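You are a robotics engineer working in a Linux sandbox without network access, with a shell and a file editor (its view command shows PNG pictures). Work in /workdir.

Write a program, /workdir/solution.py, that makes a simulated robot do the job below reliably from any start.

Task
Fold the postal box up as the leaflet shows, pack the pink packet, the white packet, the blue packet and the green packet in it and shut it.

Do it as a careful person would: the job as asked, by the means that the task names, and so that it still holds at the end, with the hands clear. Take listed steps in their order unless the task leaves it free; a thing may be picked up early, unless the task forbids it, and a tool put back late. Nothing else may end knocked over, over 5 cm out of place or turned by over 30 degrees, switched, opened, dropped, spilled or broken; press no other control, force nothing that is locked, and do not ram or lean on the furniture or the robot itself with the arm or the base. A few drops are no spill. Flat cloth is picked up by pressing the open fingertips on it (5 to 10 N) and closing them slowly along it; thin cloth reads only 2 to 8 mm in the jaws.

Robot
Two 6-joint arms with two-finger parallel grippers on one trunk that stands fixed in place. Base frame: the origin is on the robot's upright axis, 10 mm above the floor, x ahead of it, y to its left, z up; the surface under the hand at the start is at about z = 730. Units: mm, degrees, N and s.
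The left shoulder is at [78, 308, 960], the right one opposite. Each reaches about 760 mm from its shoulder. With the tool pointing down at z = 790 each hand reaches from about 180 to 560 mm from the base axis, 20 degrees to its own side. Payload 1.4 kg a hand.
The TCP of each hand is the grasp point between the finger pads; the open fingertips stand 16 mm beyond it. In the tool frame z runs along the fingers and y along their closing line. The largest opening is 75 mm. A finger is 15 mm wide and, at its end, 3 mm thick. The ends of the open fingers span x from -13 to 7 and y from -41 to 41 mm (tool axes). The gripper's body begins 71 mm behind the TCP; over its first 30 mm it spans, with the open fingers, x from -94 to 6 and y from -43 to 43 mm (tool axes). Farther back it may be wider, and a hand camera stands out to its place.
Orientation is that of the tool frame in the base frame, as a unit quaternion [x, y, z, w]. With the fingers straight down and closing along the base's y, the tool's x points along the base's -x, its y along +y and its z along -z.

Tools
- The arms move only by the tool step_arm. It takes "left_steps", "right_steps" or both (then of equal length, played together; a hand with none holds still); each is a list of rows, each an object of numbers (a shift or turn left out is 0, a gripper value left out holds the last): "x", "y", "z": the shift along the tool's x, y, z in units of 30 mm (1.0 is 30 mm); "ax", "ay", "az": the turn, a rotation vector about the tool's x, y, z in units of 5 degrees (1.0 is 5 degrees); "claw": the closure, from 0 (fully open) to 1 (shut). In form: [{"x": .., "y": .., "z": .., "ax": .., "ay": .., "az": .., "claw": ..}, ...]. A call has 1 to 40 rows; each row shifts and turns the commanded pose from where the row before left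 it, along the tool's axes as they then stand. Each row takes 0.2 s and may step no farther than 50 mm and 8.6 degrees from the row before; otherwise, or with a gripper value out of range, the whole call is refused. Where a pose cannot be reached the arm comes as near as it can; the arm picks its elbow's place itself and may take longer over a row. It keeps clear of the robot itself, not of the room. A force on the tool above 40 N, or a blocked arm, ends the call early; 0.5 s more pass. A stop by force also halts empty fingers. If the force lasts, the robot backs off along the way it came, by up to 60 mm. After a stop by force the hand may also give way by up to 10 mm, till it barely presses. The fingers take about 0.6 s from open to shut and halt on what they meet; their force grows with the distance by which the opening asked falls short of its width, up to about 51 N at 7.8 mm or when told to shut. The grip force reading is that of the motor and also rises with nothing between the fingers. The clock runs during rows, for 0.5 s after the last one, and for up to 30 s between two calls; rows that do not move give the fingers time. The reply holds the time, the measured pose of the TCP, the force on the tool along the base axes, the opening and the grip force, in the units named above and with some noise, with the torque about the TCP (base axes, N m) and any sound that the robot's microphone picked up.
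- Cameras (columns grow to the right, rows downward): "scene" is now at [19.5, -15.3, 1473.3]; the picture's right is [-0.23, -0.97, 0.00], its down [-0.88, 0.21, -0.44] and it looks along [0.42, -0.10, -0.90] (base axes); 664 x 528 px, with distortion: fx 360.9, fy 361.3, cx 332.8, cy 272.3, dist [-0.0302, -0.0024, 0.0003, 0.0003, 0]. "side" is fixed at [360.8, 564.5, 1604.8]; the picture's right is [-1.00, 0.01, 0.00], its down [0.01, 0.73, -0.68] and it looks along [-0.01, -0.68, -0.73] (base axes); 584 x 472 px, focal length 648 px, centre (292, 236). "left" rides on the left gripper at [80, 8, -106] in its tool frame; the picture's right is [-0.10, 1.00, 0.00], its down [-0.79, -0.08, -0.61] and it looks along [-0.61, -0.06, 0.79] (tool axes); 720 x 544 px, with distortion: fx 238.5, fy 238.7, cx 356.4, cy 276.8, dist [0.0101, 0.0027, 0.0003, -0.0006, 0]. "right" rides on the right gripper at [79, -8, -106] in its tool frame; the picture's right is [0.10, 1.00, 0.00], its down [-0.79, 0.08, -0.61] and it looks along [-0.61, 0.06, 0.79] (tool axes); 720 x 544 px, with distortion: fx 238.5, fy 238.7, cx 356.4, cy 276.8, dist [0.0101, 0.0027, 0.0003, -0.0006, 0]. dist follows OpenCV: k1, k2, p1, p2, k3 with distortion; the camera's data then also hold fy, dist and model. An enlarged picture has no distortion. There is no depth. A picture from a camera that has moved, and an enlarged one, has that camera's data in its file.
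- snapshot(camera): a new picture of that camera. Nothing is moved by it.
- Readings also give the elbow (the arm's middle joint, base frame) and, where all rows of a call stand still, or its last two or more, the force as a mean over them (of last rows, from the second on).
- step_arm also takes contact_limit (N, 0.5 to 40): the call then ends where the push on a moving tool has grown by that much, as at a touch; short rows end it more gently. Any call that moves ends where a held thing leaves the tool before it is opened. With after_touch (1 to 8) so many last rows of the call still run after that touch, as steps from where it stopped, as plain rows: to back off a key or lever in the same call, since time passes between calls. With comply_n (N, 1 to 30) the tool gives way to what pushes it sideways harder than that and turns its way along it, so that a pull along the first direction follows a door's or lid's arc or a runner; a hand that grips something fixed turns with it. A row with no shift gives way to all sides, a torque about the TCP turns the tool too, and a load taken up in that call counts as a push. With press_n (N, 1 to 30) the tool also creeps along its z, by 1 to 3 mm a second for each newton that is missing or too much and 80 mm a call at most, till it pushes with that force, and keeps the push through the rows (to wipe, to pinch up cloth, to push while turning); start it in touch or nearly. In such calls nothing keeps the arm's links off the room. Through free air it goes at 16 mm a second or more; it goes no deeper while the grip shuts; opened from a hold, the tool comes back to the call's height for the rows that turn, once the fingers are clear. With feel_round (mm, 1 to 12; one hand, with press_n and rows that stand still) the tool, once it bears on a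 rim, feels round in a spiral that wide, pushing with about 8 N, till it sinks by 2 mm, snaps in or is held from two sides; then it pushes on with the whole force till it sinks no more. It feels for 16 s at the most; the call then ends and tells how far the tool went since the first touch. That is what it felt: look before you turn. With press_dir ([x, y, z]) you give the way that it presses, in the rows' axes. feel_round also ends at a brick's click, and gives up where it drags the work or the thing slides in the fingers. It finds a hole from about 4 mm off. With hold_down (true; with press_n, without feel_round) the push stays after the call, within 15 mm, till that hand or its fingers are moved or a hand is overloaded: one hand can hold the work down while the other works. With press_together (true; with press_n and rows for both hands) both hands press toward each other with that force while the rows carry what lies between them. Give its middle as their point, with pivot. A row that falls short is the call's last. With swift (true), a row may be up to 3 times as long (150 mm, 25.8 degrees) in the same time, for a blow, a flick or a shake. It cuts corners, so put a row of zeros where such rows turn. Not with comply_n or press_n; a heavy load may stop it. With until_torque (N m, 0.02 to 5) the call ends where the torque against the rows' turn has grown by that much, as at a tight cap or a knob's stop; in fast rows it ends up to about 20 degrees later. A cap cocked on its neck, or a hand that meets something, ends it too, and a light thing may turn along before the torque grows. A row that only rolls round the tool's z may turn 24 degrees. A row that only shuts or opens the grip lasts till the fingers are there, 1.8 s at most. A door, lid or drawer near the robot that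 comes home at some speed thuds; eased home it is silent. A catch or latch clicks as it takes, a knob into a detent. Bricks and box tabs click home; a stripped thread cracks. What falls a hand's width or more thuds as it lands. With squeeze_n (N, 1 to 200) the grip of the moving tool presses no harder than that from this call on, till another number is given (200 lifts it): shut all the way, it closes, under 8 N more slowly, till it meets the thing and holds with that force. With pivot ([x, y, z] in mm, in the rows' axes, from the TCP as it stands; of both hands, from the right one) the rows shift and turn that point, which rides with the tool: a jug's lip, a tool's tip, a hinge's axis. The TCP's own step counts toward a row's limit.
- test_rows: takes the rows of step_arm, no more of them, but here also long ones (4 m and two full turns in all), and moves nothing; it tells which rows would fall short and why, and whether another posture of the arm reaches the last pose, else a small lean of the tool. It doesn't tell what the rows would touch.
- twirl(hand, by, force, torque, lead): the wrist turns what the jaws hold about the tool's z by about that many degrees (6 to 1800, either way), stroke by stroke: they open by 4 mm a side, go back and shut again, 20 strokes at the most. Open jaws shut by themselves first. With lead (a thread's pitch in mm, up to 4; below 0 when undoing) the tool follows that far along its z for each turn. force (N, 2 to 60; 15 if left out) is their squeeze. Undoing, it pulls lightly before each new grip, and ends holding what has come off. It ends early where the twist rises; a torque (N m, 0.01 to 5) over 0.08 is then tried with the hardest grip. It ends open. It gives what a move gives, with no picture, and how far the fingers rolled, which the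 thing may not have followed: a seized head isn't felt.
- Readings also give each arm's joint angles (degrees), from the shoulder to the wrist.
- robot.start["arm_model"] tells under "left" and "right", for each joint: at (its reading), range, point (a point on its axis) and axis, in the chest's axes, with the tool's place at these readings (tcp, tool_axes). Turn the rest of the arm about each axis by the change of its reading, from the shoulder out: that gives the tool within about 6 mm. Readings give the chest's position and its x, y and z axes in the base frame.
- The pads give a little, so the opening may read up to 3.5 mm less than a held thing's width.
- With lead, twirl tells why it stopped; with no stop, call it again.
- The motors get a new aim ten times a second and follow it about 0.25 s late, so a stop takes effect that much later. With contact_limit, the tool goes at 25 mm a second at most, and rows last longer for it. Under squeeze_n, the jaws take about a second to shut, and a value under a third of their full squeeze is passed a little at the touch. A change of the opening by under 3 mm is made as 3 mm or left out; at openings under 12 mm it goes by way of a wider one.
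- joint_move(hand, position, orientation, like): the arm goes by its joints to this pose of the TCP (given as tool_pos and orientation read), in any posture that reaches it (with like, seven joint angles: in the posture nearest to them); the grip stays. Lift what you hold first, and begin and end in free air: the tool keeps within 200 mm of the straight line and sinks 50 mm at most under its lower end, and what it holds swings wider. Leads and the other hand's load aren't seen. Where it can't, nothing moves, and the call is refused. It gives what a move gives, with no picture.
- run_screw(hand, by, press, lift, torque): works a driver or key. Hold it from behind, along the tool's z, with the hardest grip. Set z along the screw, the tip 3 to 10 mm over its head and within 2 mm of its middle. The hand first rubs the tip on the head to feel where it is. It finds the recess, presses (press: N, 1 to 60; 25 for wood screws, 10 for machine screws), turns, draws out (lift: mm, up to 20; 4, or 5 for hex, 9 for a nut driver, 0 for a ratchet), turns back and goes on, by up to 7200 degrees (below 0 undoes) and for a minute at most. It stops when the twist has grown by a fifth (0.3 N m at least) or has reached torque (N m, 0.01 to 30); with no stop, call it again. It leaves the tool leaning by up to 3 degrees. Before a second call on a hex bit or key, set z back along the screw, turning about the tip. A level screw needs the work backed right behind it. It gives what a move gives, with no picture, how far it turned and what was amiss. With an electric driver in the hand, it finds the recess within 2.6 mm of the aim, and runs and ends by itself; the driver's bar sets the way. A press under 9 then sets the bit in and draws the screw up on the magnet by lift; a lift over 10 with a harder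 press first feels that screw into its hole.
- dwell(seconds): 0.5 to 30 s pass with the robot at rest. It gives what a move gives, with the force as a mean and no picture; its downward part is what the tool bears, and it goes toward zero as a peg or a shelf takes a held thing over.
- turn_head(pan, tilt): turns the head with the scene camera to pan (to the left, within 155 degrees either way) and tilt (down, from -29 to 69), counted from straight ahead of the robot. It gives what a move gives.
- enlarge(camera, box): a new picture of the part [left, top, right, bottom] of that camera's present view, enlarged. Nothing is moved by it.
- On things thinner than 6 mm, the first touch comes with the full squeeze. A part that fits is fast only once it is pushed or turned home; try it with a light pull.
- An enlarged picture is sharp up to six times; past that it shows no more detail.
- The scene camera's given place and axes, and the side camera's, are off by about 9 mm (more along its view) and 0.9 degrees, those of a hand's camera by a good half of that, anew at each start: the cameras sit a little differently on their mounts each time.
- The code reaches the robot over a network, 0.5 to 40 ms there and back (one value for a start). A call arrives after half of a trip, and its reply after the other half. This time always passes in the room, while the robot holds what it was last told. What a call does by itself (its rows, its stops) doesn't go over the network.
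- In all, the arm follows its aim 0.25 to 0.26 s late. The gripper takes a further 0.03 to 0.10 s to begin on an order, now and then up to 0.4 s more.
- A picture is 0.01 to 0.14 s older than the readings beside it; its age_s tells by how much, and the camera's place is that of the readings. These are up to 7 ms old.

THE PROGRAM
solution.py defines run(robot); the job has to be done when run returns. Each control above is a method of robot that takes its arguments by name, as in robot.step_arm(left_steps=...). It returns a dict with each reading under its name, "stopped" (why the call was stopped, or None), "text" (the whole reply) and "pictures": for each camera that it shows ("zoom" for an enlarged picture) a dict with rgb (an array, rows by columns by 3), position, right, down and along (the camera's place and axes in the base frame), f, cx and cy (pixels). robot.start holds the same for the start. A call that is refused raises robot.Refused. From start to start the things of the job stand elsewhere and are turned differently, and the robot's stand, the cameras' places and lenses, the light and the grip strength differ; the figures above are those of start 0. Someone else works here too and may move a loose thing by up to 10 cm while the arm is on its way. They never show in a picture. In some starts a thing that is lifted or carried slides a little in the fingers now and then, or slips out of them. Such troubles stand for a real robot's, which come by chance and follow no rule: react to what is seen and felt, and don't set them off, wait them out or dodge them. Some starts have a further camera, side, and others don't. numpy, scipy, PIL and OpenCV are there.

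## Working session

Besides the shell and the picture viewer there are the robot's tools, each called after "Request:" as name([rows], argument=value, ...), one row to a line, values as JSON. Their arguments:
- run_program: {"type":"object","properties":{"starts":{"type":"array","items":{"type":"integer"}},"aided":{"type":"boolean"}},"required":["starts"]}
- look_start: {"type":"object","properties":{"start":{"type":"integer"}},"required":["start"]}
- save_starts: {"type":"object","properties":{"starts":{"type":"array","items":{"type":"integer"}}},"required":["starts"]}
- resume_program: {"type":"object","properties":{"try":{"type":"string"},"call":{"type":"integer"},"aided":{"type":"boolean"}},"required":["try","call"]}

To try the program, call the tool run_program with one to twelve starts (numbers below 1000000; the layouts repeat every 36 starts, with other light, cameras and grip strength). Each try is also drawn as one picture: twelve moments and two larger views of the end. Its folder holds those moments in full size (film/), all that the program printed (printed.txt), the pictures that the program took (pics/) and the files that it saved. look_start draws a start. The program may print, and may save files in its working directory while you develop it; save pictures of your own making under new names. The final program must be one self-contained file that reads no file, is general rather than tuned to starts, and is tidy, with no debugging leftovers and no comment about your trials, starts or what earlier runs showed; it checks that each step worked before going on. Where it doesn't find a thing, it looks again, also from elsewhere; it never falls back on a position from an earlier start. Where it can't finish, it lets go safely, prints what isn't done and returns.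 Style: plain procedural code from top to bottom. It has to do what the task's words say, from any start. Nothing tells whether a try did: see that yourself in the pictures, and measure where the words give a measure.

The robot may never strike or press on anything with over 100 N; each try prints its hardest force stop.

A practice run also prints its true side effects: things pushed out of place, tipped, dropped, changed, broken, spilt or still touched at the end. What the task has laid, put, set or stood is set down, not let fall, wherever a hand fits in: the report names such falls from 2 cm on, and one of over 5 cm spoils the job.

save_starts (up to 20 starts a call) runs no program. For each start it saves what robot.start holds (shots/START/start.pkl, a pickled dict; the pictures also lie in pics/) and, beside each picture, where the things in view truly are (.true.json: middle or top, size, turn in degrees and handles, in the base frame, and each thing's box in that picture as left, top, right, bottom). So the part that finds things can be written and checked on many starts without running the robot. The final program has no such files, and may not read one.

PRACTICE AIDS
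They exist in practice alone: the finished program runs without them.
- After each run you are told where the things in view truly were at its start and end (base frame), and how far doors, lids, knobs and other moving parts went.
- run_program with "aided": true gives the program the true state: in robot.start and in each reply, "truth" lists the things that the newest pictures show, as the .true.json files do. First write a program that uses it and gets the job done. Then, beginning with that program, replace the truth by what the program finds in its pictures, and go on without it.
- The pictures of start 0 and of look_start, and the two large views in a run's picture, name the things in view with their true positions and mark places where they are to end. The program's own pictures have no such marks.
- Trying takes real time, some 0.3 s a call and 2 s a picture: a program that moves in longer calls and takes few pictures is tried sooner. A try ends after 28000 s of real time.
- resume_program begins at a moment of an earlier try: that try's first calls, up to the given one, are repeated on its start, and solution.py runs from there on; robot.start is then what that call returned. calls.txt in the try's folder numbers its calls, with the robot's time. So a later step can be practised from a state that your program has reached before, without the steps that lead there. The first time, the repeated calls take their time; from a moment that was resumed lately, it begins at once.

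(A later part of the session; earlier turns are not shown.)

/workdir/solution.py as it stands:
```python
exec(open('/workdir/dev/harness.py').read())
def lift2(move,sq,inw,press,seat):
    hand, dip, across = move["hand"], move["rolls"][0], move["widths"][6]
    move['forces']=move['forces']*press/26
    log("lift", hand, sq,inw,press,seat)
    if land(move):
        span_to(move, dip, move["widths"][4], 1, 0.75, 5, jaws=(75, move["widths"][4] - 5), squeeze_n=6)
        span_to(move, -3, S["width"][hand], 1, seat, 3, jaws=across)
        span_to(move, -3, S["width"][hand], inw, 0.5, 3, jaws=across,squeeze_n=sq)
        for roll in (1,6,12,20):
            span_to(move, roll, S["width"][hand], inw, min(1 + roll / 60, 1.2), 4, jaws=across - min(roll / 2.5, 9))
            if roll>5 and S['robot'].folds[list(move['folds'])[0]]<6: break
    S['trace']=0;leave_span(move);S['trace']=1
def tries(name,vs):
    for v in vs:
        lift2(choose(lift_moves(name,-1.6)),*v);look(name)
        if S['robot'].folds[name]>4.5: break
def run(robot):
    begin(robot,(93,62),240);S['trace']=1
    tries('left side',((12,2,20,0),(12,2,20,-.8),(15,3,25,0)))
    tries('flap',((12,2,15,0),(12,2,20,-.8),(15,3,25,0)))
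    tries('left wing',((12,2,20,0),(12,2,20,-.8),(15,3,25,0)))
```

```bash
cd /workdir; cat src/d_move.py src/e_room.py; cat dev/harness.py
```

```text
# ---------------------------------------------------------------- moving

def read_tcp(reply, hand):
    m = shift(reply[hand + "_tool_pos"])
    m[:3, :3] = Rotation.from_quat(reply[hand + "_orientation"]).as_matrix()
    return m


def take_readings(reply):
    """Note joint angles (sharpened by the finer position reading) and openings."""
    S["reply"] = reply
    S["clicks"] = S.get("clicks", 0) + reply["text"].count("click")
    for hand in SIDE:
        q = np.delete(reply[hand + "_joint angles"], 2)
        places = (foot(hand) @ arm_frames(hand, q + np.vstack([np.zeros(6), 0.01 * np.eye(6)]))[-1])[:, :3, 3]
        slope = (places[1:] - places[0]).T / 0.01
        miss = reply[hand + "_tool_pos"] - places[0]
        S["q"][hand] = q + slope.T @ np.linalg.solve(slope @ slope.T + 2 * np.eye(3), miss)
        S["width"][hand] = reply[hand + "_width"]


def step_row(a, b):
    x = unmotion(inv(a) @ b) / [30, 30, 30, 5, 5, 5]
    return dict(zip(("x", "y", "z", "ax", "ay", "az"), map(float, x)))


def send(hand, rows, **options):
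    """One call for one hand. Gives why it ended early, if it did."""
    reply = S["robot"].step_arm(**{hand + "_steps": rows}, **options)
    take_readings(reply)
    stopped = reply["stopped"] or "out of reach" * ("out of reach" in reply["text"])
    if stopped:
        log("STOPPED", stopped)
        S["aim"] = {arm: read_tcp(reply, arm) for arm in SIDE}
        S["unsure"] = set(SIDE)
    return stopped


def play(hand, path, jaws=None, carrying=False, **options):
    """Send a hand along a list of joint aims, one row each. False if it was stopped on the way."""
    poses = [S["aim"][hand]]
    for tcp in foot(hand) @ arm_frames(hand, path)[-1]:
        poses += between(poses[-1], tcp, 45, 8)
    grips = [{}] * len(poses)
    if jaws is not None:
        widths = np.interp(np.linspace(0, 1, len(poses)), np.linspace(0, 1, np.size(jaws)), np.ravel(jaws))
        grips = [{"claw": float(np.clip(1 - width / 75, 0, 1))} for width in widths]
    todo = list(zip(poses, grips))[1:]
    resumed = 0
    while todo:
        todo[:1] = [(pose, todo[0][1]) for pose in between(S["aim"][hand], todo[0][0], 46, 8.2)]
        part = todo[:40]
        starts = [S["aim"][hand]] + [pose for pose, _ in part]
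        rows = [{**step_row(start, pose), **grip} for start, (pose, grip) in zip(starts, part)]
        stopped = send(hand, rows, **options)
        if not stopped:
            S["aim"][hand], todo = part[-1][0], todo[40:]
            continue
        # Card that stops touching both fingers also ends a call; that is no reason to give up.
        left_at = re.search(r"row (\d+).*left the tool", stopped)
        resumed += 1
        if carrying or not left_at or resumed > 4:
            return False
        todo = todo[min(int(left_at.group(1)), len(part)) - 1:]
    return True


def aimed_joints(hand):
    return arm_joints(hand, inv(foot(hand)) @ S["aim"][hand])


def aimed_tip(hand):
    return tip_pose(hand, aimed_joints(hand))


# The joints are springs with friction: N m per degree, and degrees that each trails its aim.
STIFFNESS = np.array([1.4, 1.4, 1.4, 0.175, 0.175, 0.175])
TRAIL = np.array([0.25, 0.8, 0.7, 0.45, 0.5, 0.45])
MOST_LEAD = np.array([4, 4, 4, 12, 12, 4])


def force_lead(hand, q, force, spot=(0, 0, 0)):
    """How far the aims must lead joint angles q for the hand to push with force at that spot of it."""
    tips = tip_pose(hand, q[:, None] + np.vstack([np.zeros(6), 0.01 * np.eye(6)]))
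    places = tips[..., :3, 3] + (tips[..., :3, :3] * np.reshape(spot, (-1, 1, 1, 3))).sum(-1)
    levers = (places[:, 1:] - places[:, :1]) / np.radians(0.01) / 1000
    return (levers * np.reshape(force, (-1, 1, 3))).sum(-1) / STIFFNESS


def follow(hand, path, force=(0, 0, 0), spot=(0, 0, 0), lead=0.0, **options):
    """Take the joints along path, making up for friction, with the fingertips pushing with force."""
    path = np.asarray(path)
    change = np.diff(np.vstack([S["want"][hand], path]), axis=0)
    change[0] = path[0] - S["q"][hand]
    aims = path + TRAIL * np.tanh(change / 0.08) + force_lead(hand, path, force, spot) + lead
    if len(aims) == 1:
        aims = np.nan_to_num(np.linspace(aimed_joints(hand) - aims[0], 0, 4)[1:]) + aims
    S["want"][hand] = path[-1]
    done = play(hand, np.clip(aims, JOINT_LOW + 0.5, JOINT_HIGH - 0.5), **options)
    if not done:
        S["want"][hand] = S["q"][hand]
    return done


def slide(hand, tips, step=10.0, force=(0, 0, 0), **options):
    """Take the fingertips in straight lines through the given poses, step mm a row."""
    poses = [tip_pose(hand, S["want"][hand])]
    for tip in np.reshape(tips, (-1, 4, 4)):
        poses += between(poses[-1], tip, step, min(6.0, step))
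    path = tip_joints(hand, poses[1:])
    path = path[np.isfinite(path).all(1)]
    return len(path) > 0 and follow(hand, path, force, **options)


def set_jaws(hand, width, squeeze_n=200):
    for _ in range(3):
        if not send(hand, [{"claw": float(np.clip(1 - width / 75, 0, 1))}, {}], squeeze_n=squeeze_n):
            break
# ---------------------------------------------------------------- room to move

# The robot as balls: (link, x, y, z, radius) for the arm, (x, y, z, radius) from the fingertips for the hand.
ARM_BALLS = [(1, 0, 0, 20, 50), (1, 0, 0, 105, 45), (1, 0, 0, 185, 45), (1, 0, 0, 264, 58), (2, 50, 0, 55, 52),
             (2, 115, 0, 60, 40), (2, 180, 0, 60, 38), (2, 245, 0, 60, 46), (3, 37, 0, 25, 40),
             (3, 74, 0, 60, 42), (3, 74, 0, 0, 38)]
PALM_BALLS = np.array([(-44, 0, -150, 31), (-44, 0, -122, 31), (-83, 0, -118, 18),
                       (10, 0, -138, 14), (45, 0, -138, 16), (87, 0, -136, 26)]
                      + [(x, y, -95, 19) for x in (-80, -44, -7) for y in (-30, 0, 30)], float)
BODY = len(ARM_BALLS) + len(PALM_BALLS)


def list_finger_balls():
    balls = []
    for depth in (1, 7, 14, 22, 31, 41, 52, 64, 76):
        radius = np.interp(depth, (0, 28, 70), (1, 3, 12))
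        back = np.interp(depth, (0, 48, 60, 68), (-5, -48, -65, -92)) + radius
        for x in np.linspace(7 - radius, back, int((7 - radius - back) / (7 + radius)) + 2):
            balls += [(x, radius, -depth, radius), (x, -radius, -depth, radius)]
    return np.array(balls)


FINGER_BALLS = list_finger_balls()
OUTER_BALLS = np.r_[3:BODY, BODY + np.flatnonzero(np.isin(FINGER_BALLS[:, 2], (-1, -41, -76)))]
PARKED = np.array([-45, 0, 85, 82, 90, 0.0])


def placed(pose, balls):
    centres = balls[..., :3] @ np.swapaxes(pose[..., :3, :3], -1, -2) + pose[..., None, :3, 3]
    return np.concatenate([centres, np.broadcast_to(balls[..., 3:], centres.shape[:-1] + (1,))], -1)


def finger_balls(width):
    return FINGER_BALLS + np.sign(FINGER_BALLS) * [0, 0.5, 0, 0] * np.asarray(width, float)[..., None, None]


def robot_balls(hand, q, width):
    """All balls of one arm, in the table frame: the first BODY of them are not fingers."""
    frames = true_frames(hand, q)
    tip = frames[-1] @ TIP
    return np.concatenate([placed(frames[ball[0]], np.array([ball[1:]], float)) for ball in ARM_BALLS]
                          + [placed(tip, PALM_BALLS), placed(tip, finger_balls(width))], -2)


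def block_gaps(balls, pose, half):
    """Distance of each ball from a block with that middle pose and those half sizes."""
    beyond = np.abs((balls[..., :3] - pose[..., None, :3, 3]) @ pose[..., :3, :3]) - half
    outside = np.maximum(beyond, 0)
    return np.sqrt((outside * outside).sum(-1)) + np.minimum(beyond.max(-1), 0) - balls[..., 3]


def ball_gaps(balls, others):
    """Distance of each ball from the nearest of the others."""
    others = others.reshape(-1, 4)
    gaps = cdist(balls.reshape(-1, 4)[:, :3], others[:, :3]) - others[:, 3]
    return gaps.min(1).reshape(balls.shape[:-1]) - balls[..., 3]


MAP = grid(np.arange(-200, 1000, 10), np.arange(-900, 900, 10), [0]).reshape(120, 180, 3)


def read_map(name, points):
    """How far points lie within the table's edge ("table"), or from what else stands on it ("clear")."""
    cells = np.clip(np.rint((points[..., :2] - MAP[0, 0, :2]) / 10).astype(int), 0, (119, 179))
    return S[name][cells[..., 0], cells[..., 1]]


def trunk_blocks():
    """The robot's shoulder plate and the mast of its head."""
    return [(shift(40, 0, 830 - S["table_z"]), (120, 430, 30)), (shift(-30, 0, 1200 - S["table_z"]), (50, 40, 350))]


def panel_blocks(box, folds):
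    blocks = {}
    for name, pose in panel_poses(box, folds).items():
        outline = np.array(PANELS[name][3])
        low, high = outline.min(0), outline.max(0)
        blocks[name] = (pose @ shift(*(low + high) / 2, CARD / 2), np.r_[(high - low) / 2, CARD / 2])
    return blocks


def work_blocks(box=None, folds=None):
    """The box's panels and the packets, as they are or as they would be."""
    blocks = panel_blocks(S["box"] if box is None else box, {**S["folds"], **(folds or {})})
    for name, pose in S["packets"].items():
        blocks[name] = (pose @ shift(0, 0, PACKETS[name][2] / 2), np.array(PACKETS[name]) / 2)
    return blocks


def spare_room(balls, blocks, touch=()):
    """Millimetres to spare for each pose of an arm. Its fingers may meet what touch names."""
    near = balls[..., 4:, :]
    own = norm(balls[..., 11:, None, :3] - balls[..., None, :3, :3], axis=-1).min(-1) - balls[..., 11:, 3] - 55
    spare = [own.min(-1)] + [block_gaps(near, *block).min(-1) - 8 for block in trunk_blocks() + S["obstacles"]]
    gaps = {name: block_gaps(near, *block) for name, block in blocks.items()}
    gaps["table"] = near[..., 2] - near[..., 3]
    for name, gap in gaps.items():
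        spare.append(1.5 * gap[..., :BODY - 4].min(-1) - 3)
        if name not in touch:
            spare.append(3 * gap[..., BODY - 4:].min(-1) - 3)
    return np.min(spare, axis=0)


def joint_line(a, b, step):
    return np.linspace(a, b, int(np.abs((b - a) * [1, 1, 1, 0.7, 0.6, 0.6]).max() / step) + 2)


def find_way(hand, goal, bulk=0.0):
    """Joint waypoints that take an arm to goal through free air, or None. Its load stands out by bulk."""
    blocks, other = work_blocks(), OTHER[hand]
    others = robot_balls(other, np.array([S["q"][other], aimed_joints(other)]), S["width"][other])

    def spare(path):
        balls = robot_balls(hand, path, S["width"][hand])
        balls[:, BODY:BODY + 8, 3] += bulk
        return np.minimum(spare_room(balls, blocks), ball_gaps(balls, others).min(-1) - 15)

    def free(a, b):
        path = joint_line(a, b, 1.5)
        from_ends = np.abs(path[:, None] - ends).max(-1)
        return (spare(path) > np.minimum((at_ends - 2 + 0.7 * from_ends).min(-1), 18)).all()

    ends = np.array([S["q"][hand], goal])
    at_ends = spare(ends)
    if free(*ends):
        return [goal]
    rng = np.random.default_rng(0)
    trees = [[ends[0]]], [[ends[1]]]
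    for k in range(400):
        grown, facing = trees[k % 2], trees[1 - k % 2]
        branch = grown[rng.integers(len(grown))]
        q = branch[-1] + rng.uniform(0.3, 1.5) * rng.normal([0, -10, -6, 8, 0, 0], [8, 6, 8, 12, 8, 12])
        if joint_room(q) > 2 and q[1] > -35 and free(branch[-1], q):
            grown.append(branch + [q])
            for rest in sorted(facing, key=lambda way: norm(way[-1] - q))[:2] + facing[-1:]:
                if free(q, rest[-1]):
                    return (grown[-1] + rest[::-1])[::1 - 2 * (k % 2)][1:]
    return None


def travel(hand, goal, bulk=0.0):
    """Take an arm to joint angles goal through free air."""
    for _ in range(3):
        way = find_way(hand, goal, bulk)
        if way is None:
            break
        way = [S["q"][hand]] + way
        if follow(hand, np.vstack([joint_line(a, b, 5)[1:] for a, b in zip(way, way[1:])])):
            return
    raise GiveUp(f"the {hand} arm finds no free way")


def park(*hands):
    for hand in sorted(hands, key=lambda hand: find_way(hand, PARKED) is None):
        if np.abs(S["want"][hand] - PARKED).max() > 1:
            travel(hand, PARKED)
        if hand in S["unsure"]:
            # A stop leaves the commanded pose only roughly known; a joint move sets it anew.
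            S["aim"][hand] = aim = foot(hand) @ arm_frames(hand, PARKED)[-1]
            take_readings(S["robot"].joint_move(hand=hand, position=aim[:3, 3].tolist(), like=np.insert(PARKED, 2, 0).tolist(),
                                                orientation=Rotation.from_matrix(aim[:3, :3]).as_quat().tolist()))
            S["unsure"].remove(hand)


# A move is a dict: hand, tips (fingertip poses in the box frame, the first in free air), widths,
# forces (box frame), touch, cost, and the folds or box poses that it brings about on the way.

def make_move(hand, tips, widths, touch, cost, forces=(0, 0, 0), **more):
    return dict(hand=hand, tips=np.array(tips), widths=np.broadcast_to(widths, len(tips)), touch=touch, cost=cost,
                forces=np.broadcast_to(forces, (len(tips), 3)), **more)


def within_reach(hand, moves, most):
    """That hand's moves which its joints allow, the most promising first."""
    own = [move for move in moves if move["hand"] == hand]
    for poses in (slice(2, 3), slice(None)):
        if not own:
            return []
        paths = tip_joints(hand, S["box"] @ np.array([move["tips"][poses] for move in own]))
        rooms = joint_room(paths).min(1)
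        good = (rooms > 2) & (np.abs(np.diff(paths, axis=1)) < 100).all((1, 2))
        own = [move for move, ok in zip(own, good) if ok]
    found = [{**move, "path": path, "score": min(2 * room, 30) - move["cost"]}
             for move, path, room in zip(own, paths[good], rooms[good])]
    return sorted(found, key=lambda move: -move["score"])[:most]


def with_room(moves):
    """Those of one hand's like moves that have room, each with its millimetres to spare and the balls it sweeps."""
    if not moves:
        return []
    hand, count = moves[0]["hand"], len(moves[0]["tips"])
    path, widths, forces = (np.concatenate([move[key] for move in moves]) for key in ("path", "widths", "forces"))
    folds = {name: np.concatenate([np.broadcast_to(move["folds"][name], count) for move in moves])
             for name in moves[0].get("folds") or ()}
    boxes = np.concatenate([move["boxes"] for move in moves]) if "boxes" in moves[0] else EYE
    aims = path + force_lead(hand, path, forces @ S["box"][:3, :3].T)
    balls, aimed = robot_balls(hand, path, widths), robot_balls(hand, aims, widths)[:, OUTER_BALLS]
    spares = np.min([spare_room(balls, work_blocks(S["box"] @ boxes, folds), moves[0]["touch"]),
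                     block_gaps(aimed[:, 1:], *trunk_blocks()[0]).min(1) - 8,
                     10 * np.minimum(aims - JOINT_LOW - [0, 0, 15, 0, 5, 0], JOINT_HIGH - [0, 0, 0, 0, 5, 0] - aims).min(1),
                     np.where(forces[:, 2] < -5, read_map("table", balls[:, BODY]) - 20, 30)], 0).reshape(-1, count).min(1)
    swept = np.stack([balls[:, OUTER_BALLS], aimed], 1).reshape(len(moves), count, -1, 4)
    return [{**move, "spare": min(spare, 30), "balls": own} for move, spare, own in zip(moves, spares, swept) if spare > 0]


def choose(moves, holds=None):
    """The best move, with the best of the holds for the other hand under "hold". None if nothing fits."""
    best = {"score": -np.inf}
    for hand in SIDE:
        own = within_reach(hand, moves, 240)
        helps = with_room(within_reach(OTHER[hand], holds, 300)) if own and holds else []
        if holds and not helps:
            continue
        costs, spares = np.reshape([(30 - hold["score"], hold["spare"]) for hold in helps], (-1, 2)).T
        held = np.array([hold["balls"][-1] for hold in helps])
        ceiling = (spares - costs).max() if holds else 30
        while own and own[0]["score"] + ceiling > best["score"] + 3:
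            for move in with_room(own[:20]):
                scores = move["score"] + (np.minimum(move["spare"], spares) - costs if holds else np.r_[move["spare"]])
                hopeful = np.flatnonzero(scores > best["score"])
                if holds and len(hopeful):
                    gaps = ball_gaps(held[hopeful, 4::3], move["balls"][1::3, 4:len(OUTER_BALLS)]).min(1) - 15
                    hopeful = hopeful[(gaps > 0) & (move["score"] + gaps - costs[hopeful] > best["score"])]
                    gaps = ball_gaps(held[hopeful], move["balls"]).min(1) - 15
                    scores[hopeful] = np.minimum(scores[hopeful], move["score"] + gaps - costs[hopeful])
                    hopeful = hopeful[gaps > 0]
                if len(hopeful):
                    i = hopeful[scores[hopeful].argmax()]
                    best = {**move, "score": scores[i], "hold": helps[i] if holds else None}
            own = own[20:]
    return best if "hand" in best else None


def begin_move(move):
    """Bring the hand, with the right opening, to the move's first pose."""
    hand = move["hand"]
    if abs(S["width"][hand] - move["widths"][0]) > 2:
        set_jaws(hand, move["widths"][0])
    goal = tip_joints(hand, S["box"] @ move["tips"][0])
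    travel(hand, goal if joint_room(goal) > -3 else move["path"][0])


def go_through(move, first, last, step=4.0, **options):
    """Play the move's poses first to last, with its forces, step mm a row."""
    tips, forces, widths = [], [], []
    for i in range(first, last + 1):
        part = between(move["tips"][max(i - 1, 0)], move["tips"][i], step, min(step, 6))
        tips += part
        forces += list(np.linspace(move["forces"][max(i - 1, 0)], move["forces"][i], len(part) + 1)[1:])
        widths += list(np.linspace(move["widths"][max(i - 1, 0)], move["widths"][i], len(part) + 1)[1:])
    path = tip_joints(move["hand"], S["box"] @ np.array(tips))
    if not np.isfinite(path).all():
        return False
    options.setdefault("jaws", widths)
    return follow(move["hand"], path, np.array(forces) @ S["box"][:3, :3].T,
                  np.outer(widths, (0, move.get("finger", 0) / 2, 0)), **options)
# dev harness: loads src/*.py into one namespace, logs calls, checkpoints state
import glob,pickle,os,sys,time,copy
import numpy as np
np.set_printoptions(precision=1,suppress=True,linewidth=200)
for _f in sorted(glob.glob('/workdir/src/[a-z]_*.py')): exec(compile(open(_f).read(),_f,'exec'))
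_out=[None]
def log(*a):
    a=[round(float(x),1) if isinstance(x,(float,np.floating)) else x for x in a]
    if _out[0]: print(f"[{S['robot'].n}]",*a,file=_out[0],flush=True)
    else: print(*a)
class Log:
    def __init__(s,robot,n=0):
        s.r=robot;s.start=robot.start;s.Refused=robot.Refused;s.n=n;s.truth=robot.start.get('truth');s.folds={};s.box=None
        s.f=open('log.pkl','wb');pickle.dump((n,'start',{},robot.start),s.f)
    def __getattr__(s,n):
        def f(**k):
            s.n+=1
            r=getattr(s.r,n)(**k);pickle.dump((s.n,n,k,r),s.f);s.f.flush();s.truth=r.get('truth')
            s.folds.update(truefolds(s.truth or []));s.box=truebox(s.truth or []) or s.box
            for l in r['text'].split('\n'):
                if 'sound' in l or 'click' in l or 'heard' in l or 'short' in l: log('TEXT',l)
            return r
        return f
def readlog(p):
    out=[]
    with open(rundir(p)+'/log.pkl','rb') as f:
        while True:
            try: out.append(pickle.load(f))
            except EOFError: return out
def rundir(p):
    r,s=p if isinstance(p,tuple) else (p,'*')
    return glob.glob(f'/workdir/runs/{int(r):03d}_start{s}')[0]
def checkpoint(name):
    pickle.dump((S['robot'].n,{k:v for k,v in S.items() if k!='robot'}),open(f'ck_{name}.pkl','wb'));log('CHECKPOINT',name)
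def load(run,name):
    n,st=pickle.load(open(f'{rundir(run)}/ck_{name}.pkl','rb'));S.update(st);S['trace']=0;S.setdefault('unsure',set());S.setdefault('pictures',pickle.load(open('/workdir/shots/25/start.pkl','rb'))['pictures']);return n
def begin(robot,run=None,name=None):
    _out[0]=open('o.txt','w')
    n=load(run,name) if run else 0
    S['robot']=Log(robot,n)
    return S['robot']
NAMES={'front wall':'front','wall top':'top','inner wall':'inner','back wall':'back','lid flap':'flap','left lid wing':'left wing','right lid wing':'right wing'}
def truefolds(things):
    return {NAMES.get(t['name'][11:],t['name'][11:]):t['now'] for t in things if 'now' in t and t['name'].startswith('postal box')}
def truebox(things):
    t=[t for t in things if t['name']=='postal box']
    return (t[0]['centre'],t[0]['yaw']-90,t[0]['tilt']) if t else None
def zoom(at,half=110):
    pic=S['scene_picture'];x,y=to_pixels(pic,carry(inv(S['scene']),at)).astype(int).tolist()
    return S['robot'].enlarge(camera='scene',box=[x-half,y-int(half*.79),x+half,y+int(half*.79)])
def tell(msg='',cam=None):
    r=S['robot'].snapshot(camera=cam) if cam else zoom(carry(S['box'],[-30,0,40]),130)
    log(msg,truebox(r['truth']),sf(truefolds(r['truth'])))
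    return r
DOWN=turn(1,180)
def ori(heading,lean,side=0,roll=0):
    # box frame; fingers lean toward heading by lean; roll 0: camera side faces heading
    return turn(2,heading)@turn(1,-lean)@turn(0,side)@turn(0,180)@turn(2,roll)
def at(p,R): return S['box']@shift(np.array(p,float))@R
def here(h): return (inv(S['box'])@tip_pose(h))[:3,3]
def jm(h,q):
    if np.shape(q)==(4,4): q=tip_joints(h,q)
    assert joint_room(q)>-8,q
    a=S['want'][h];n=int(np.abs(q-a).max()/6)+1
    follow(h,np.linspace(a,q,n+1)[1:])
def st(h,m=''): log(m,h,'tip',here(h),'want',(inv(S['box'])@tip_pose(h,S['want'][h]))[:3,3],'dq',S['q'][h]-S['want'][h],'F',S['box'][:3,:3].T@S['reply'][h+'_ft_force'],S['width'][h],S['reply'][h+'_finger_force'])
PARK=np.array([-45,10,80,80,90,0.])
def bf(*f): return S['box'][:3,:3]@f
def sync(r):
    c,yaw,_=truebox(r['truth']);S['box']=flat_pose(c[0],c[1],yaw)
def truth_state(things):
    S.setdefault('folds',{n:0. for n in CREASES});S.setdefault('packets',{});S.setdefault('obstacles',[])
    S['folds'].update(truefolds(things))
    if truebox(things): c,yaw,_=truebox(things);S['box']=flat_pose(c[0],c[1],yaw)
    for t in things:
        if t['name']=='packet':
            n=min(PACKETS,key=lambda n:norm(np.sort(PACKETS[n])-np.sort(t['size'])));S['packets'][n]=flat_pose(*t['centre'][:2],t['yaw'])
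def true_leaflet(t):
    F=flat_pose(*t['centre'][:2],t['yaw'])
    if F[:2,1]@F[:2,3]<0: F=F@turn(2,180)
    return [(F@shift(0,-96,0)@turn(0,60)@shift(0,152,-60),(210,152,60))]
def see(msg=''):
    r=tell(msg);truth_state(r['truth'])
def sidez(half=120,at=(0,0,40)):
    x,y=to_pixels(S['side_picture'],carry(inv(S['side'])@S['box'],at)).astype(int).tolist()
    return S['robot'].enlarge(camera='side',box=[max(x-half,0),max(0,y-int(half*.8)),min(x+half,583),min(471,y+int(half*.8))])
def felt(h):
    q=S['q'][h];J=np.array([force_lead(h,q[None],f)[0] for f in np.eye(3)]).T
    w=1/np.array([.3,.8,.7,.5,.5,.5])
    return S['box'][:3,:3].T@np.linalg.lstsq(J*w[:,None],(aimed_joints(h)-q)*w,rcond=None)[0]
def trace(move,i):
    if S.get('trace'):
        h=move['hand'];t=S['robot'].truth or [];f=truefolds(t);b=truebox(t)
        R=lambda v:' '.join(f'{x:.0f}' for x in v)
        log(i,' '.join(f"{short(k)} {v[i]:.0f}/{f.get(k,np.nan):.0f}" for k,v in move['folds'].items()),' '.join(f'{short(k)} {f.get(k,np.nan):.0f}' for k in S.get('watch',())),'| err',R(here(h)-move['tips'][i][:3,3]),'| F',R(felt(h)),'w',R([S['width'][h],S['reply'][h+'_finger_force']]),'| box',R(flat_numbers(inv(S['box'])@S['T']@flat_pose(*b[0][:2],b[1]))) if b else '',b and b[2])
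def short(k): return ''.join(w[0] for w in k.split()).upper() if ' ' in k else k
def sf(f): return ' '.join(f'{short(k)} {f[k]:.0f}' for k in CREASES if abs(f.get(k,0))>.6)
def seeall(msg=''):
    for p,h in (((100,0,30),70),((-100,0,30),70),((-115,0,10),25),((-250,0,30),70)):
        try: truth_state(sidez(h,p)['truth'])
        except Exception as e: pass
    log(msg,flat_numbers(S['box']),sf(S['folds']))
def spantrace(move,roll,width):
    if S.get('trace'):
        h=move['hand'];t=S['robot'].truth or [];f=truefolds(t);b=truebox(t)
        R=lambda v:' '.join(f'{x:.0f}' for x in v)
        T=inv(S['box']@move['bearing'])@tip_pose(h)@inv(move['lie'])@shift(0,-S['width'][h]/2,0)
        log(' '.join(f"{short(k)} {f.get(k,np.nan):.0f}" for k in list(move['folds'])+list(S.get('watch',()))),'| roll',R([roll,unmotion(T)[3]]),'at',R(T[:3,3]),'| F',R(move['bearing'][:3,:3].T@felt(h)),'w',R([width,S['width'][h],S['reply'][h+'_finger_force']]),'| box',R(flat_numbers(inv(S['box'])@S['T']@flat_pose(*b[0][:2],b[1]))) if b else '')
def why(moves,holds=None):
    from collections import Counter
    for h in SIDE:
        ms=within_reach(h,moves,240);ok=with_room(ms);c=Counter()
        for m in ms[:60]:
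            balls=robot_balls(h,m['path'],m['widths']);near=balls[...,4:,:];out=[]
            g={k:block_gaps(near,*b) for k,b in work_blocks(S['box']@m.get('boxes',EYE),m.get('folds')).items()};g['table']=near[...,2]-near[...,3]
            for k,x in g.items():
                out.append((1.5*x[:,:BODY-4].min()-3,k+' body'))
                if k not in m['touch']: out.append((3*x[:,BODY-4:].min()-3,k+' finger'))
            for k,b in zip(('plate','mast','leaflet'),trunk_blocks()+S['obstacles']): out.append((block_gaps(near,*b).min()-8,k))
            if min(out)[0]<12: c[min(out)[1]]+=1
        log('why',h,'reach',len(ms),'top',ms and round(ms[0]['score']),'room',len(ok),'best',ok and round(max(m['score']+m['spare'] for m in ok)),dict(c),'holds',holds and len(with_room(within_reach(OTHER[h],holds,300))))
def dry(s,name='end'): S.update(pickle.load(open(f'/tmp/dry/{s}/ck_{name}.pkl','rb'))[1])
def seeback():
    # back fold from the lid's true middle
    for p in ((-230,0,50),(-130,0,130)):
        t=sidez(40,p)['truth'];truth_state(t)
        for x in t:
            if x['name']=='postal box lid':
                c=carry(inv(S['box']),np.array(x['centre'])-(0,0,S['table_z']));a=np.arange(-5,110,.5)
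                P=(crease_frame('lid',{'back':a})@(0,86.5,0,1))[:,:3];S['folds']['back']=a[norm(P-c,axis=1).argmin()];log('back',S['folds']['back'],'lid',S['folds']['lid']);return
def history(run,*names):
    last=None
    for n,c,k,r in readlog(run):
        f=truefolds(r.get('truth') or []);v=tuple(round(f[x]) if x in f else None for x in names)
        if v!=last and any(x is not None for x in v): print(n,c[:4],''.join(x[0] for x in k if x.endswith('_steps')),*['-' if x is None else x for x in v],end=' | ');last=v
    print()
def rejoin(robot,run,name,call):
    # resume at a moment without a checkpoint
    robot=begin(robot,run,name);robot.n=call
    if robot.start['truth']:
        take_readings(robot.start);S['want']=dict(S['q']);S['aim']={h:read_tcp(robot.start,h) for h in SIDE};S['unsure']=set(SIDE)
    seeall();park(*SIDE);return robot
def towto(*p):
    tow(choose(tow_moves(['front','left side','right side'],between(EYE,inv(S['box'])@flat_pose(*p),40,10))));park(*SIDE);see()

def gather(names):
    box=S['robot'].box
    return dict(S['robot'].folds),box and S.get('T',EYE)@flat_pose(*box[0][:2],box[1])
def true_look(picture,moved,more):
    if S['robot'].start.get('truth') is None: S['tl']=({},None,moved);return
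    got,box=gather(moved);S['tl']=(got,box,moved)
    with open('looks.pkl','ab') as f: pickle.dump(dict(n=S['robot'].n,picture=picture,more=more,moved=moved,scene=S['scene'],box=S['box'],folds=dict(S['folds']),packets=dict(S['packets']),true=got,truebox=box),f)
    if S.get('cheat',0): S['folds'].update({k:v for k,v in got.items() if k in moved or abs(v-S['folds'][k])>3})
def after_look(agreement,share):
    got,box,moved=S.pop('tl')
    pickle.dump((S['robot'].n,{k:v for k,v in S.items() if k!='robot'}),open(f'ck_{S["robot"].n}.pkl','wb'))
    log('look',flat_numbers(S['box']).round(),'err',box is not None and flat_numbers(inv(box)@S['box']),f'{agreement:.2f} {share:.2f}',' '.join(f"{short(k)} {S['folds'][k]:.0f}/{got.get(k,np.nan):.0f}" for k in CREASES if k in moved or abs(got.get(k,np.nan)-S['folds'][k])>4))

def job(robot,run=None,name=None,first=0,last=99):
    # steps: 0 sides, 1-4 ears, 5 front, 6 parts, 7 back, 8-11 pack, 12 lid
    robot=begin(robot,run,name);t=time.time()
    try:
        if not run: survey(robot);checkpoint('cal')
        for i,(w,f) in enumerate(list_steps()):
            if first<=i<=last: f();checkpoint(f's{i}');log('DONE',i,w,round(time.time()-t))
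    except (GiveUp,robot.Refused) as e: log('GIVEUP',e);checkpoint('end')
```

```bash
cd /workdir; cat src/f_start.py; cat dev/dry.py | head -80; cat dev/dryall; cat dev/s
```

```text
# ---------------------------------------------------------------- getting to know the place

def wake(robot):
    """Take the first readings and swing both arms up and out of the scene camera's view."""
    start = robot.start
    S.clear()
    S.update(robot=robot, pictures=start["pictures"], q={}, width={}, unsure=set(), packets={}, obstacles=[], folds=dict.fromkeys(CREASES, 0.0),
             table_z=735.0, cal=dict.fromkeys(SIDE, CAL_MEAN), aim={hand: read_tcp(start, hand) for hand in SIDE})
    S["mount"] = {hand: inv(S["aim"][hand]) @ stated_pose(start["pictures"][hand]) for hand in SIDE}
    take_readings(start)
    S["want"] = dict(S["q"])
    for hand in SIDE:
        raised = np.r_[S["q"][hand][0], PARKED[1:]]
        follow(hand, np.vstack([joint_line(S["q"][hand], raised, 4)[1:], joint_line(raised, PARKED, 4)[1:]]))
    robot.turn_head(pan=0, tilt=62)


def scene_picture():
    return S["robot"].snapshot(camera="scene")["pictures"]["scene"]


def camera_pose(camera):
    return S["scene"] if camera == "scene" else hand_camera(camera, S["q"][camera])


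def box_picture(camera="scene"):
    """An enlarged picture of the part of a camera's view that holds the box."""
    whole = S["pictures"][camera]
    height, width = whole["rgb"].shape[:2]
    frames = pose_stack(inv(camera_pose(camera)) @ S["box"], S["folds"])[EDGE_PANEL] @ EDGES
    pixels = np.clip(to_pixels(whole, frames[:, :3, 3]), 0, (width, height))
    half = np.array([width, height]) / 2 * np.clip(((np.ptp(pixels, axis=0) + 44) / (width, height)).max(), 0.2, 0.95)
    middle = np.clip((pixels.min(0) + pixels.max(0)) / 2, half + 1, (width - 2, height - 2) - half)
    return S["robot"].enlarge(camera=camera, box=np.r_[middle - half, middle + half].astype(int).tolist())["pictures"]["zoom"]


def find_blank():
    """Find the flat blank. It also tells how high over the table the scene camera is, and how it is tilted."""
    for pan in (0, -20, 20):
        S["robot"].turn_head(pan=pan, tilt=62)
        picture = scene_picture()
        stated = stated_pose(picture)
        S["scene"], S["box"] = shift(0, 0, -S["table_z"]) @ stated, EYE
        S["box"], agreement = search_box(picture, colour_maps(picture),
                                         grid(np.arange(200, 700, 40), np.arange(-480, 481, 40), np.arange(0, 360, 15)))
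        log("blank", agreement * 100)
        if agreement > 0.35:
            view, _ = fit_view(box_picture(), inv(S["scene"]) @ S["box"], (24, 16, 10, 6, 4, 3))
            scene = turn(2, flat_numbers(stated @ view)[2]) @ inv(view)
            S["table_z"] = stated[2, 3] - scene[2, 3]
            scene[:2, 3] = stated[:2, 3]
            S["scene"], S["box"] = scene, scene @ view
            return
    raise GiveUp("the flat box is not in sight")


def find_leaflet():
    """Where a parked arm may hide the leaflet, the arms swing aside for another look."""
    finds = []
    for swing in (PARKED[0], -100, 10):
        for hand in SIDE:
            follow(hand, joint_line(S["want"][hand], np.r_[swing, PARKED[1:]], 4)[1:])
        picture = scene_picture()
        finds.append(search_leaflet(picture, colour_maps(picture)))
        log("leaflet", flat_numbers(finds[-1][0]), finds[-1][1] * 100)
        if finds[-1][1] > 1.1:
            break
    park(*SIDE)
    return max(finds, key=lambda find: find[1])[0]


def map_table(leaflet, picture):
    """Find the table's edge, and whatever else is in the way on the table."""
    maps = colour_maps(picture)
    S["obstacles"] = [(leaflet @ turn(0, 60) @ shift(0, 152, -60), (210, 152, 60))]
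    cells, view = MAP.reshape(-1, 3), inv(S["scene"])
    green = ndimage.binary_opening(sample(maps["table"], to_pixels(picture, carry(view, MAP))) > 0.5)
    # The line of sight to each cell, as a string of balls.
    sights = np.insert(cells + (S["scene"][:3, 3] - cells) * np.r_[0, 0.02, 0.1:0.8:0.05][:, None, None], 3, 18, -1)
    work = np.any([block_gaps(sights[:2], *block).min(0) < 0 for block in work_blocks().values()], 0).reshape(green.shape)
    hidden = np.any([ball_gaps(sights[2:], robot_balls(hand, S["q"][hand], 75)[:BODY + 8]).min(0) < 15 for hand in SIDE]
                    + [block_gaps(sights, *trunk_blocks()[0]).min(0) < 0], 0).reshape(green.shape)
    parts, _ = ndimage.label(green | work)
    free = parts == np.bincount(parts[work]).argmax()
    table = cv2.fillConvexPoly(np.zeros(free.shape, np.uint8), cv2.convexHull(cv2.findNonZero(np.uint8(free))), 1) > 0
    S["table"] = 10 * (ndimage.distance_transform_edt(table) - ndimage.distance_transform_edt(~table))
    things = (S["table"] > 25) & ~(green | work | hidden)
    things |= (block_gaps(sights[0], leaflet @ shift(0, 97, 0), (192, 79, 1)) < 0).reshape(free.shape)
    S["clear"] = 10 * ndimage.distance_transform_edt(~things)


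def view_poses(hand):
    """Joint angles from which a hand's camera sees the blank: as unlike each other as can be."""
    rng = np.random.default_rng(0)
    middle = S["box"][:3, 3]
    toward = np.degrees(np.arctan2(*(middle - foot(hand)[:3, 3])[1::-1]))
    lean, roll, spin, x, y, far = rng.uniform((-45, -40, -100, -130, -150, 180), (25, 40, 100, 130, 150, 290), (1200, 6)).T
    lies = turn(2, toward) @ turn(1, lean) @ turn(0, roll) @ turn(2, spin) @ turn(1, 180)
    tips = shift(middle + np.c_[x, y, 0 * x]) @ lies @ shift(np.outer(far, (0.3, 0, -0.95)) - (80, 0, -122))
    qs = tip_joints(hand, tips[(lies[:, 2] @ (0.3, 0, -0.95, 0) > 0.6) & (tips[:, 2, 3] > 55)])
    qs = qs[(joint_room(qs) > 5) & (qs[:, 2] > 40)]
    qs = qs[spare_room(robot_balls(hand, qs, 0), work_blocks()) > 40]
    chosen = [PARKED]
    for _ in range(min(11, len(qs))):
        chosen.append(qs[cdist(qs, chosen, "seuclidean", V=qs.var(0) + 1).min(1).argmax()])
    return sorted(chosen[1:], key=lambda q: q[5])


def calibrate(hand):
    """Learn where an arm's fingertips truly are from how its camera sees the blank's rim."""
    sights = []
    set_jaws(hand, 0)
    for q in view_poses(hand):
        if find_way(hand, q) is None:
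            continue
        travel(hand, q)
        take_readings(S["robot"].dwell(seconds=0.5))
        picture = S["robot"].snapshot(camera=hand)["pictures"][hand]
        view, traced = fit_view(picture, inv(hand_camera(hand, S["q"][hand])) @ S["box"])
        before = S["cal"][hand]
        sights.append((S["q"][hand], picture, traced, pose_stack(S["box"], S["folds"])))
        if len(traced[0]) < 70 or (rms := fit_arm(hand, sights)) > 0.6:
            S["cal"][hand] = before
            sights.pop()
    park(hand)
    log("cal", hand, len(sights), locals().get("rms", 0) * 100)
    return len(sights) >= 6


# ---------------------------------------------------------------- keeping track of the work

def plausible(folds):
    """What hardly shows follows from the rest: the strip on top of the front wall takes its usual share of its
    two creases' sum, and the front wall only stands upright when it is locked over the ears."""
    if folds["front"] > 78:
        return {**folds, **LOCKED, "front": folds["front"]}
    both = np.clip(folds["top"] + folds["inner"], 0, 125)
    top = np.interp(both, (0, 22, 62, 85, 180), (0, 2, 45, 52, 78))
    return {**folds, "top": top, "inner": both - top}


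def fit_box(picture, maps, moved):
    """Seek the moved creases' angles over their whole range, and refine the other folds and the box's place."""
    card, edges = maps["card"] - maps["table"] - maps["white"], edge_map(picture) - 0.3
    view, expected = inv(S["scene"]) @ S["box"], S["folds"]
    best = {"x": 0.0, "y": 0.0, "yaw": 0.0, **expected}

    def misfit(values, names):
        state = plausible({**best, **dict(zip(names, values))})
        surprise = np.log1p(np.square([state[name] - angle for name, angle in expected.items()]) / 25).sum()
        return 3 * surprise - likeness(picture, card, edges, pose_stack(view @ flat_pose(state["x"], state["y"], state["yaw"]), state))

    def seek(bounds, crowd, rounds):
        start = [np.clip(best[name], low + 0.01, high - 0.01) for name, (low, high) in bounds.items()]
        found = differential_evolution(misfit, list(bounds.values()), (list(bounds),), "randtobest1bin", rounds, crowd, tol=0,
                                       mutation=(0.4, 0.9), recombination=0.9, seed=0, polish=False, x0=start)
        best.update(zip(bounds, found.x))
        return found.x - start

    def near(**spreads):
        return {name: (best[name] - spread, best[name] + spread) for name, spread in spreads.items()}

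    for far in (20, 8, 5):
        seek(near(x=far, y=far / 2, yaw=far / 6), 5, 13)
        for name, angle in expected.items():
            if angle > 3 and name not in (*moved, "top"):
                best[name] = min(angle + np.arange(-15, 16, 1.5), key=lambda value: misfit([value], [name]))
        if moved:
            seek({name: np.subtract((0, 115), best["top"] * (name == "inner")) for name in moved}, 30, 2 + 3 * min(len(moved), 2) ** 2)
        if norm(seek(near(x=6, y=3, yaw=1, **dict.fromkeys(moved, 12)), 4, 10 + 8 * len(moved))[:2]) < 1.5:
            break
    S["folds"] = plausible({name: max(best[name], 0) for name in expected})
    shift_box(S["box"] @ flat_pose(best["x"], best["y"], best["yaw"]))


def look(*moved):
    """Park the arms, and measure where the box stands and how far the named creases are folded.
    A box that is not where it was left is sought in the whole view."""
    park(*SIDE)
    for far in (60, 120, 200):
        picture = box_picture()
        true_look(picture, moved, [])
        maps = colour_maps(picture)
        shift_box(search_box(picture, maps, flat_numbers(S["box"]) + grid((-20, 0, 20), (-20, 0, 20), (-6, 0, 6)))[0])
        fit_box(picture, maps, moved)
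        agreement = search_box(picture, maps, flat_numbers(S["box"])[None])[1]
        after_look(agreement, 1)
        if agreement > 0.55:
            return
        picture = scene_picture()
        around = grid(np.arange(-far, far + 1, 20), np.arange(-far, far + 1, 20), np.arange(-40, 41, 10))
        shift_box(search_box(picture, colour_maps(picture), flat_numbers(S["box"]) + around)[0])
    if agreement < 0.35:
        raise GiveUp("the box is not to be made out")


def look_at_packets():
    park(*SIDE)
    picture = scene_picture()
    maps = colour_maps(picture)
    for name in PACKETS:
        pose, agreement = search_packet(picture, S["scene"], maps, name)
        if agreement > 0.58:
            S["packets"][name] = pose
        else:
            log("packet unseen", name, agreement * 100)
# dry run against a kinematic stand-in: dry.py [nchars] runs solution.py; dry.py L 3 4 5 runs the job on layouts
import os,sys,time
src=open('/workdir/solution.py').read()
exec(src);exec(open('/workdir/dev/fakesurvey.py').read())
class Fake:
    Refused=RuntimeError
    start={'truth':[]}
    def __init__(s): s.p=None;s.sq=200
    def rep(s):
        if s.p is None: s.p={h:foot(h)@arm_frames(h,S['q'][h])[-1] for h in SIDE};s.w=dict(S['width'])
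        r={'stopped':None,'text':'','truth':[],'pictures':{}}
        for h in SIDE:
            q=arm_joints(h,inv(foot(h))@s.p[h]);assert np.isfinite(q).all(),'unreachable'
            r.update({h+'_tool_pos':s.p[h][:3,3],h+'_orientation':Rotation.from_matrix(s.p[h][:3,:3]).as_quat(),h+'_joint angles':np.insert(q,2,0),h+'_width':s.w[h],h+'_finger_force':0,h+'_ft_force':np.zeros(3)})
        return r
    def step_arm(s,**k):
        s.rep()
        for h in SIDE:
            rows=k.get(h+'_steps') or []
            assert len(rows)<=40
            for r in rows:
                if 'squeeze_n' in k: s.sq=k['squeeze_n']
                if 'claw' in r: s.w[h]=max(75*(1-r['claw']),42 if s.sq==6 else 2.3)
            if rows: s.p[h]=foot(h)@arm_frames(h,S['want'][h])[-1]
        return s.rep()
    def __getattr__(s,n): return lambda **k:s.rep()
def look(*a): park(*SIDE)
def look_at_packets(): park(*SIDE)
def calibrate(h): return True
def lies_there(m): park(OTHER[m['hand']]);begin_move(m);return True
def seat_tabs(*a): S['clicks']=2
_dp=draw_packet
def draw_packet(m): _dp(m);S['packets'][m['name']]=shift((S['box']@(m['tips'][-2]-m['tips'][2]))[:3,3])@S['packets'][m['name']]
def survey(robot): fake_survey(LAYOUT)
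LAYOUT=int(os.environ.get('FROM',26))
if sys.argv[1:2]==['L']:
    for LAYOUT in map(int,sys.argv[2:]):
        os.makedirs(f'/tmp/dry/{LAYOUT}',exist_ok=True);os.chdir(f'/tmp/dry/{LAYOUT}');t=time.time();S.clear()
        job(Fake());o=open('o.txt').read().split('\n')
        sc=[(float(l.split()[3]),l.split()[1]) for l in o if l.split()[1:2] and l.split()[1] in('lift','nip','push','lead','roll','shut')]
        print(LAYOUT,round(time.time()-t),'s',*[f"{k} {sum(' '+k+' ' in l for l in o)}" for k in('place','tow','aside','draw')],'low',*[f'{k}{v:.0f}' for v,k in sorted(sc)[:3]],'|',o[-3][:60] if 'GIVEUP' in o[-3] else 'ok',[l.split()[2] for l in o if 'DONE' in l][-1:],flush=True)
else:
    os.makedirs('/tmp/dry',exist_ok=True);os.chdir('/tmp/dry');t=time.time()
    try: run(Fake())
    finally: print(open('o.txt').read()[-int(sys.argv[1]) if len(sys.argv)>1 else -1500:],'dry time',round(time.time()-t,1))
#!/bin/bash
cd /workdir; export OMP_NUM_THREADS=1 OPENBLAS_NUM_THREADS=1
echo "$@" | xargs -n1 -P2 python3 dev/dry.py L 2>&1 | sort -n | tail -40
#!/usr/bin/env python3
# compact view of a run's o.txt: dev/s run start [from_call]
import sys,glob,re
for d in sorted(glob.glob(f'/workdir/runs/{int(sys.argv[1]):03d}_start{sys.argv[2] if len(sys.argv)>2 else "*"}')):
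    out=[];a=int(sys.argv[3]) if len(sys.argv)>3 else 0;b=int(sys.argv[4]) if len(sys.argv)>4 else 1e9
    for l in open(d+'/o.txt'):
        m=re.match(r'\[(\d+)\] (\S+) ?(.*)',l)
        if not m or not a<=int(m[1])<=b: continue
        n,k,r=m.groups();r=re.sub(r'(\d)\.\d*',r'\1',r.replace('array','')) if k not in('look','pinch','down') else r;r=re.sub(r'[ ,]+',' ',re.sub(r"[()']",'',r)).replace('[ ','[').replace(' ]',']')
        if k in('land','CHECKPOINT','pinch') or 'left the tool' in r or (k=='TEXT' and 'reach' in r): continue
        if k=='look':
            e=re.search(r'err (\[.*?\]|False) (\S+) (\S+) ?(.*)',r);v=[abs(float(x)) for x in e[1].strip('[]').split()] if e[1]!='False' else [0]
            f=re.sub(r'(-?\d+)/(-?\d+)',lambda m:m[1] if abs(int(m[1])-int(m[2]))<4 else m[0],e[4])
            out.append(f+(f' ERR{e[1]}@{n}' if max(v)>2.5 else '')+(f' low{e[2]},{e[3]}' if float(e[2])<.5 or float(e[3])<.25 else '')+';')
        elif k in('lift','nip','push','lead','roll','shut'): out.append(k+r[0].upper()+r.split()[1])
        elif k=='DONE': out.append(f'<{r.split()[0]}@{n} {r.split()[-1]}s>\n' if r.split()[0] in('0','4','5','6','7','11','12') else '')
        elif k=='tow': out.append('tow'+(' NONE' if 'None' in r else '')+(' '+r[r.rindex('['):] if not r.endswith('[]') else ''))
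        elif k=='place': out.append('place'+' '.join(r.split()[:4]))
        else: out.append(f'{k}@{n} '*(k in('STOPPED','GIVEUP'))+(k+' ')*(k not in('STOPPED','GIVEUP','TEXT'))+r[:90])
    print(d[14:],' '.join(out))
```

```bash
cd /workdir; ps -o pid,etime,time,cmd -p 11170,11197; for s in 0 2 3 4 5 6; do echo == $s; grep -E "DONE|GIVEUP" /tmp/dry/$s/o.txt | tail -2; done; tail -3 /tmp/dry/2/o.txt; cat src/b_box.py
```

```text
  PID     ELAPSED     TIME CMD
== 0
[680] DONE 11 pack the green packet 87
[739] DONE 12 shut the lid 88
== 2
[239] DONE 4 fold the right back ear in 84
[350] DONE 5 roll the front wall over the ears 162
== 3
[663] DONE 11 pack the green packet 78
[722] DONE 12 shut the lid 79
== 4
[648] DONE 11 pack the green packet 47
[707] DONE 12 shut the lid 48
== 5
[641] DONE 11 pack the green packet 61
[700] DONE 12 shut the lid 62
== 6
[267] DONE 4 fold the right back ear in 94
[380] DONE 5 roll the front wall over the ears 98
[369] land [-0.  0. -4.]
[380] nip right 42.5
[384] land [-0.  0. -4.]
# ---------------------------------------------------------------- the box

# Box frame: origin under the middle of the floor, x to the front wall, y to the right side, z up.
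CARD = 3.0
PACKETS = {"pink": (70, 44, 26), "white": (72, 42, 19), "blue": (66, 46, 21), "green": (68, 42, 28)}
LOCKED = {"front": 90, "top": 78, "inner": 102, "left side": 89, "right side": 89, "left front ear": 90, "right front ear": 90}


def mirrored(half):
    return half + [(x, -y) for x, y in half[::-1]]


def list_panels():
    """name: (parent, point on the crease, way from the crease outward, outline in the flat blank)."""
    panels = {
        "floor": (None, None, None, mirrored([(91.6, 106.5), (-91.6, 106.5)])),
        "front": ("floor", (91.6, 0), (1, 0), mirrored([(139.6, 108), (91.6, 108)])),
        "top": ("front", (139.6, 0), (1, 0), mirrored([(146.4, 103.6), (139.6, 104)])),
        "inner": ("top", (146.4, 0), (1, 0), mirrored([(192.6, 41.5), (195.5, 43), (195.5, 75), (192.6, 76.5),
                                                       (192.6, 100.8), (146.4, 103.6)])),
        "back": ("floor", (-91.6, 0), (-1, 0), mirrored([(-91.6, 106.5), (-139.6, 106.5)])),
        "lid": ("back", (-139.6, 0), (-1, 0), mirrored([(-139.6, 102.5), (-312.5, 102.5)])),
        "flap": ("lid", (-312.5, 0), (-1, 0), mirrored([(-312.5, 97.4), (-352.3, 85.4)])),
    }
    for s, name in ((1, "right "), (-1, "left ")):
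        for part, parent, crease, way, outline in (
                ("side", "floor", (0, 106.5), (0, 1),
                 [(88.2, 106.5), (88.2, 154.5), (-88.2, 154.5), (-88.2, 106.5)]),
                ("front ear", name + "side", (88.2, 131), (1, 0),
                 [(88.2, 110), (148.2, 110), (148.2, 142.5), (128.4, 152.5), (88.2, 152.5)]),
                ("back ear", name + "side", (-88.2, 131), (-1, 0),
                 [(-88.2, 152.5), (-123.4, 152.5), (-143.5, 142.5), (-143.5, 110), (-88.2, 110)]),
                ("wing", "lid", (-226, 102.1), (0, 1),
                 [(-145, 102.5), (-146.8, 109.3), (-155.7, 121.3), (-170.7, 132.2), (-189.5, 142),
                  (-290.3, 142), (-305.8, 102.5)])):
            panels[name + part] = (parent, (crease[0], s * crease[1]), (way[0], s * way[1]),
                                   [(x, s * y) for x, y in outline][::s])
    return panels


PANELS = list_panels()
# A crease's frame in the flat blank: x along it, y out across its panel, z toward the box's inside.
CREASES = {name: shift(*at, CARD / 2) @ turn(2, np.degrees(np.arctan2(way[1], way[0])) - 90)
           for name, (parent, at, way, _) in PANELS.items() if parent}


def crease_turn(name, degrees):
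    return CREASES[name] @ turn(0, degrees) @ inv(CREASES[name])


def panel_poses(box, folds):
    """For each panel, the transform from the flat blank to where the panel now is."""
    poses = {"floor": box}
    for name, (parent, _, _, _) in PANELS.items():
        if parent:
            poses[name] = poses[parent] @ crease_turn(name, folds.get(name, 0.0))
    return poses


def crease_frame(name, folds=None):
    """The crease's frame in the box frame, turned with its panel."""
    return panel_poses(EYE, {**S["folds"], **(folds or {})})[name] @ CREASES[name]


def pose_stack(box, folds):
    return np.array(list(panel_poses(box, folds).values()))


def list_edges():
    """Frames along the panels' outlines in the flat blank (x along the edge, y outward), and the panel of each."""
    frames, owners = [], []
    for number, (_, _, _, outline) in enumerate(PANELS.values()):
        corners = np.array(outline, float)
        for a, b in zip(corners, np.roll(corners, -1, 0)):
            length, way = norm(b - a), unit(b - a)
            for t in np.linspace(3, length - 3, int(length / 4)) if length > 9 else []:
                frames.append(shift(*a + way * t, CARD / 2) @ turn(2, np.degrees(np.arctan2(-way[1], -way[0]))))
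                owners.append(number)
    return np.array(frames), np.array(owners)


def draw_blank():
    """The number of the panel at each millimetre of the flat blank, from (-400, -200) on."""
    numbers = np.full((400, 640), 255, np.uint8)
    for number, (_, _, _, outline) in enumerate(PANELS.values()):
        cv2.fillPoly(numbers, [np.int32(np.round(np.add(outline, (400, 200))))], number)
    return numbers


EDGES, EDGE_PANEL = list_edges()
BLANK = draw_blank()
OUTLINES = [np.array([np.insert(outline, 2, z, 1) for z in np.linspace(0.3, CARD - 0.3, 4)]) for _, _, _, outline in PANELS.values()]
# Those of the edges that are cut, not creased.
CUT = BLANK[tuple(np.int32((EDGES @ (0, 1.6, 0, 1))[:, 1::-1] + (200.5, 400.5)).T)] == 255


def panel_hits(poses, points):
    """Where the ray from the origin through each point meets each panel: 1 is at the point, inf is a miss."""
    eye, goals = carry(inv(poses), [(0, 0, 0)]), carry(inv(poses), points)
    share = (CARD / 2 - eye[..., 2]) / (goals[..., 2] - eye[..., 2] + 1e-9)
    x, y = (np.clip(eye[..., i] + share * (goals[..., i] - eye[..., i]) + middle + 0.5, 0, size).astype(int)
            for i, middle, size in ((0, 400, 639), (1, 200, 399)))
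    return np.where((BLANK[y, x] == np.arange(len(poses))[:, None]) & (share > 0), share, np.inf)
```

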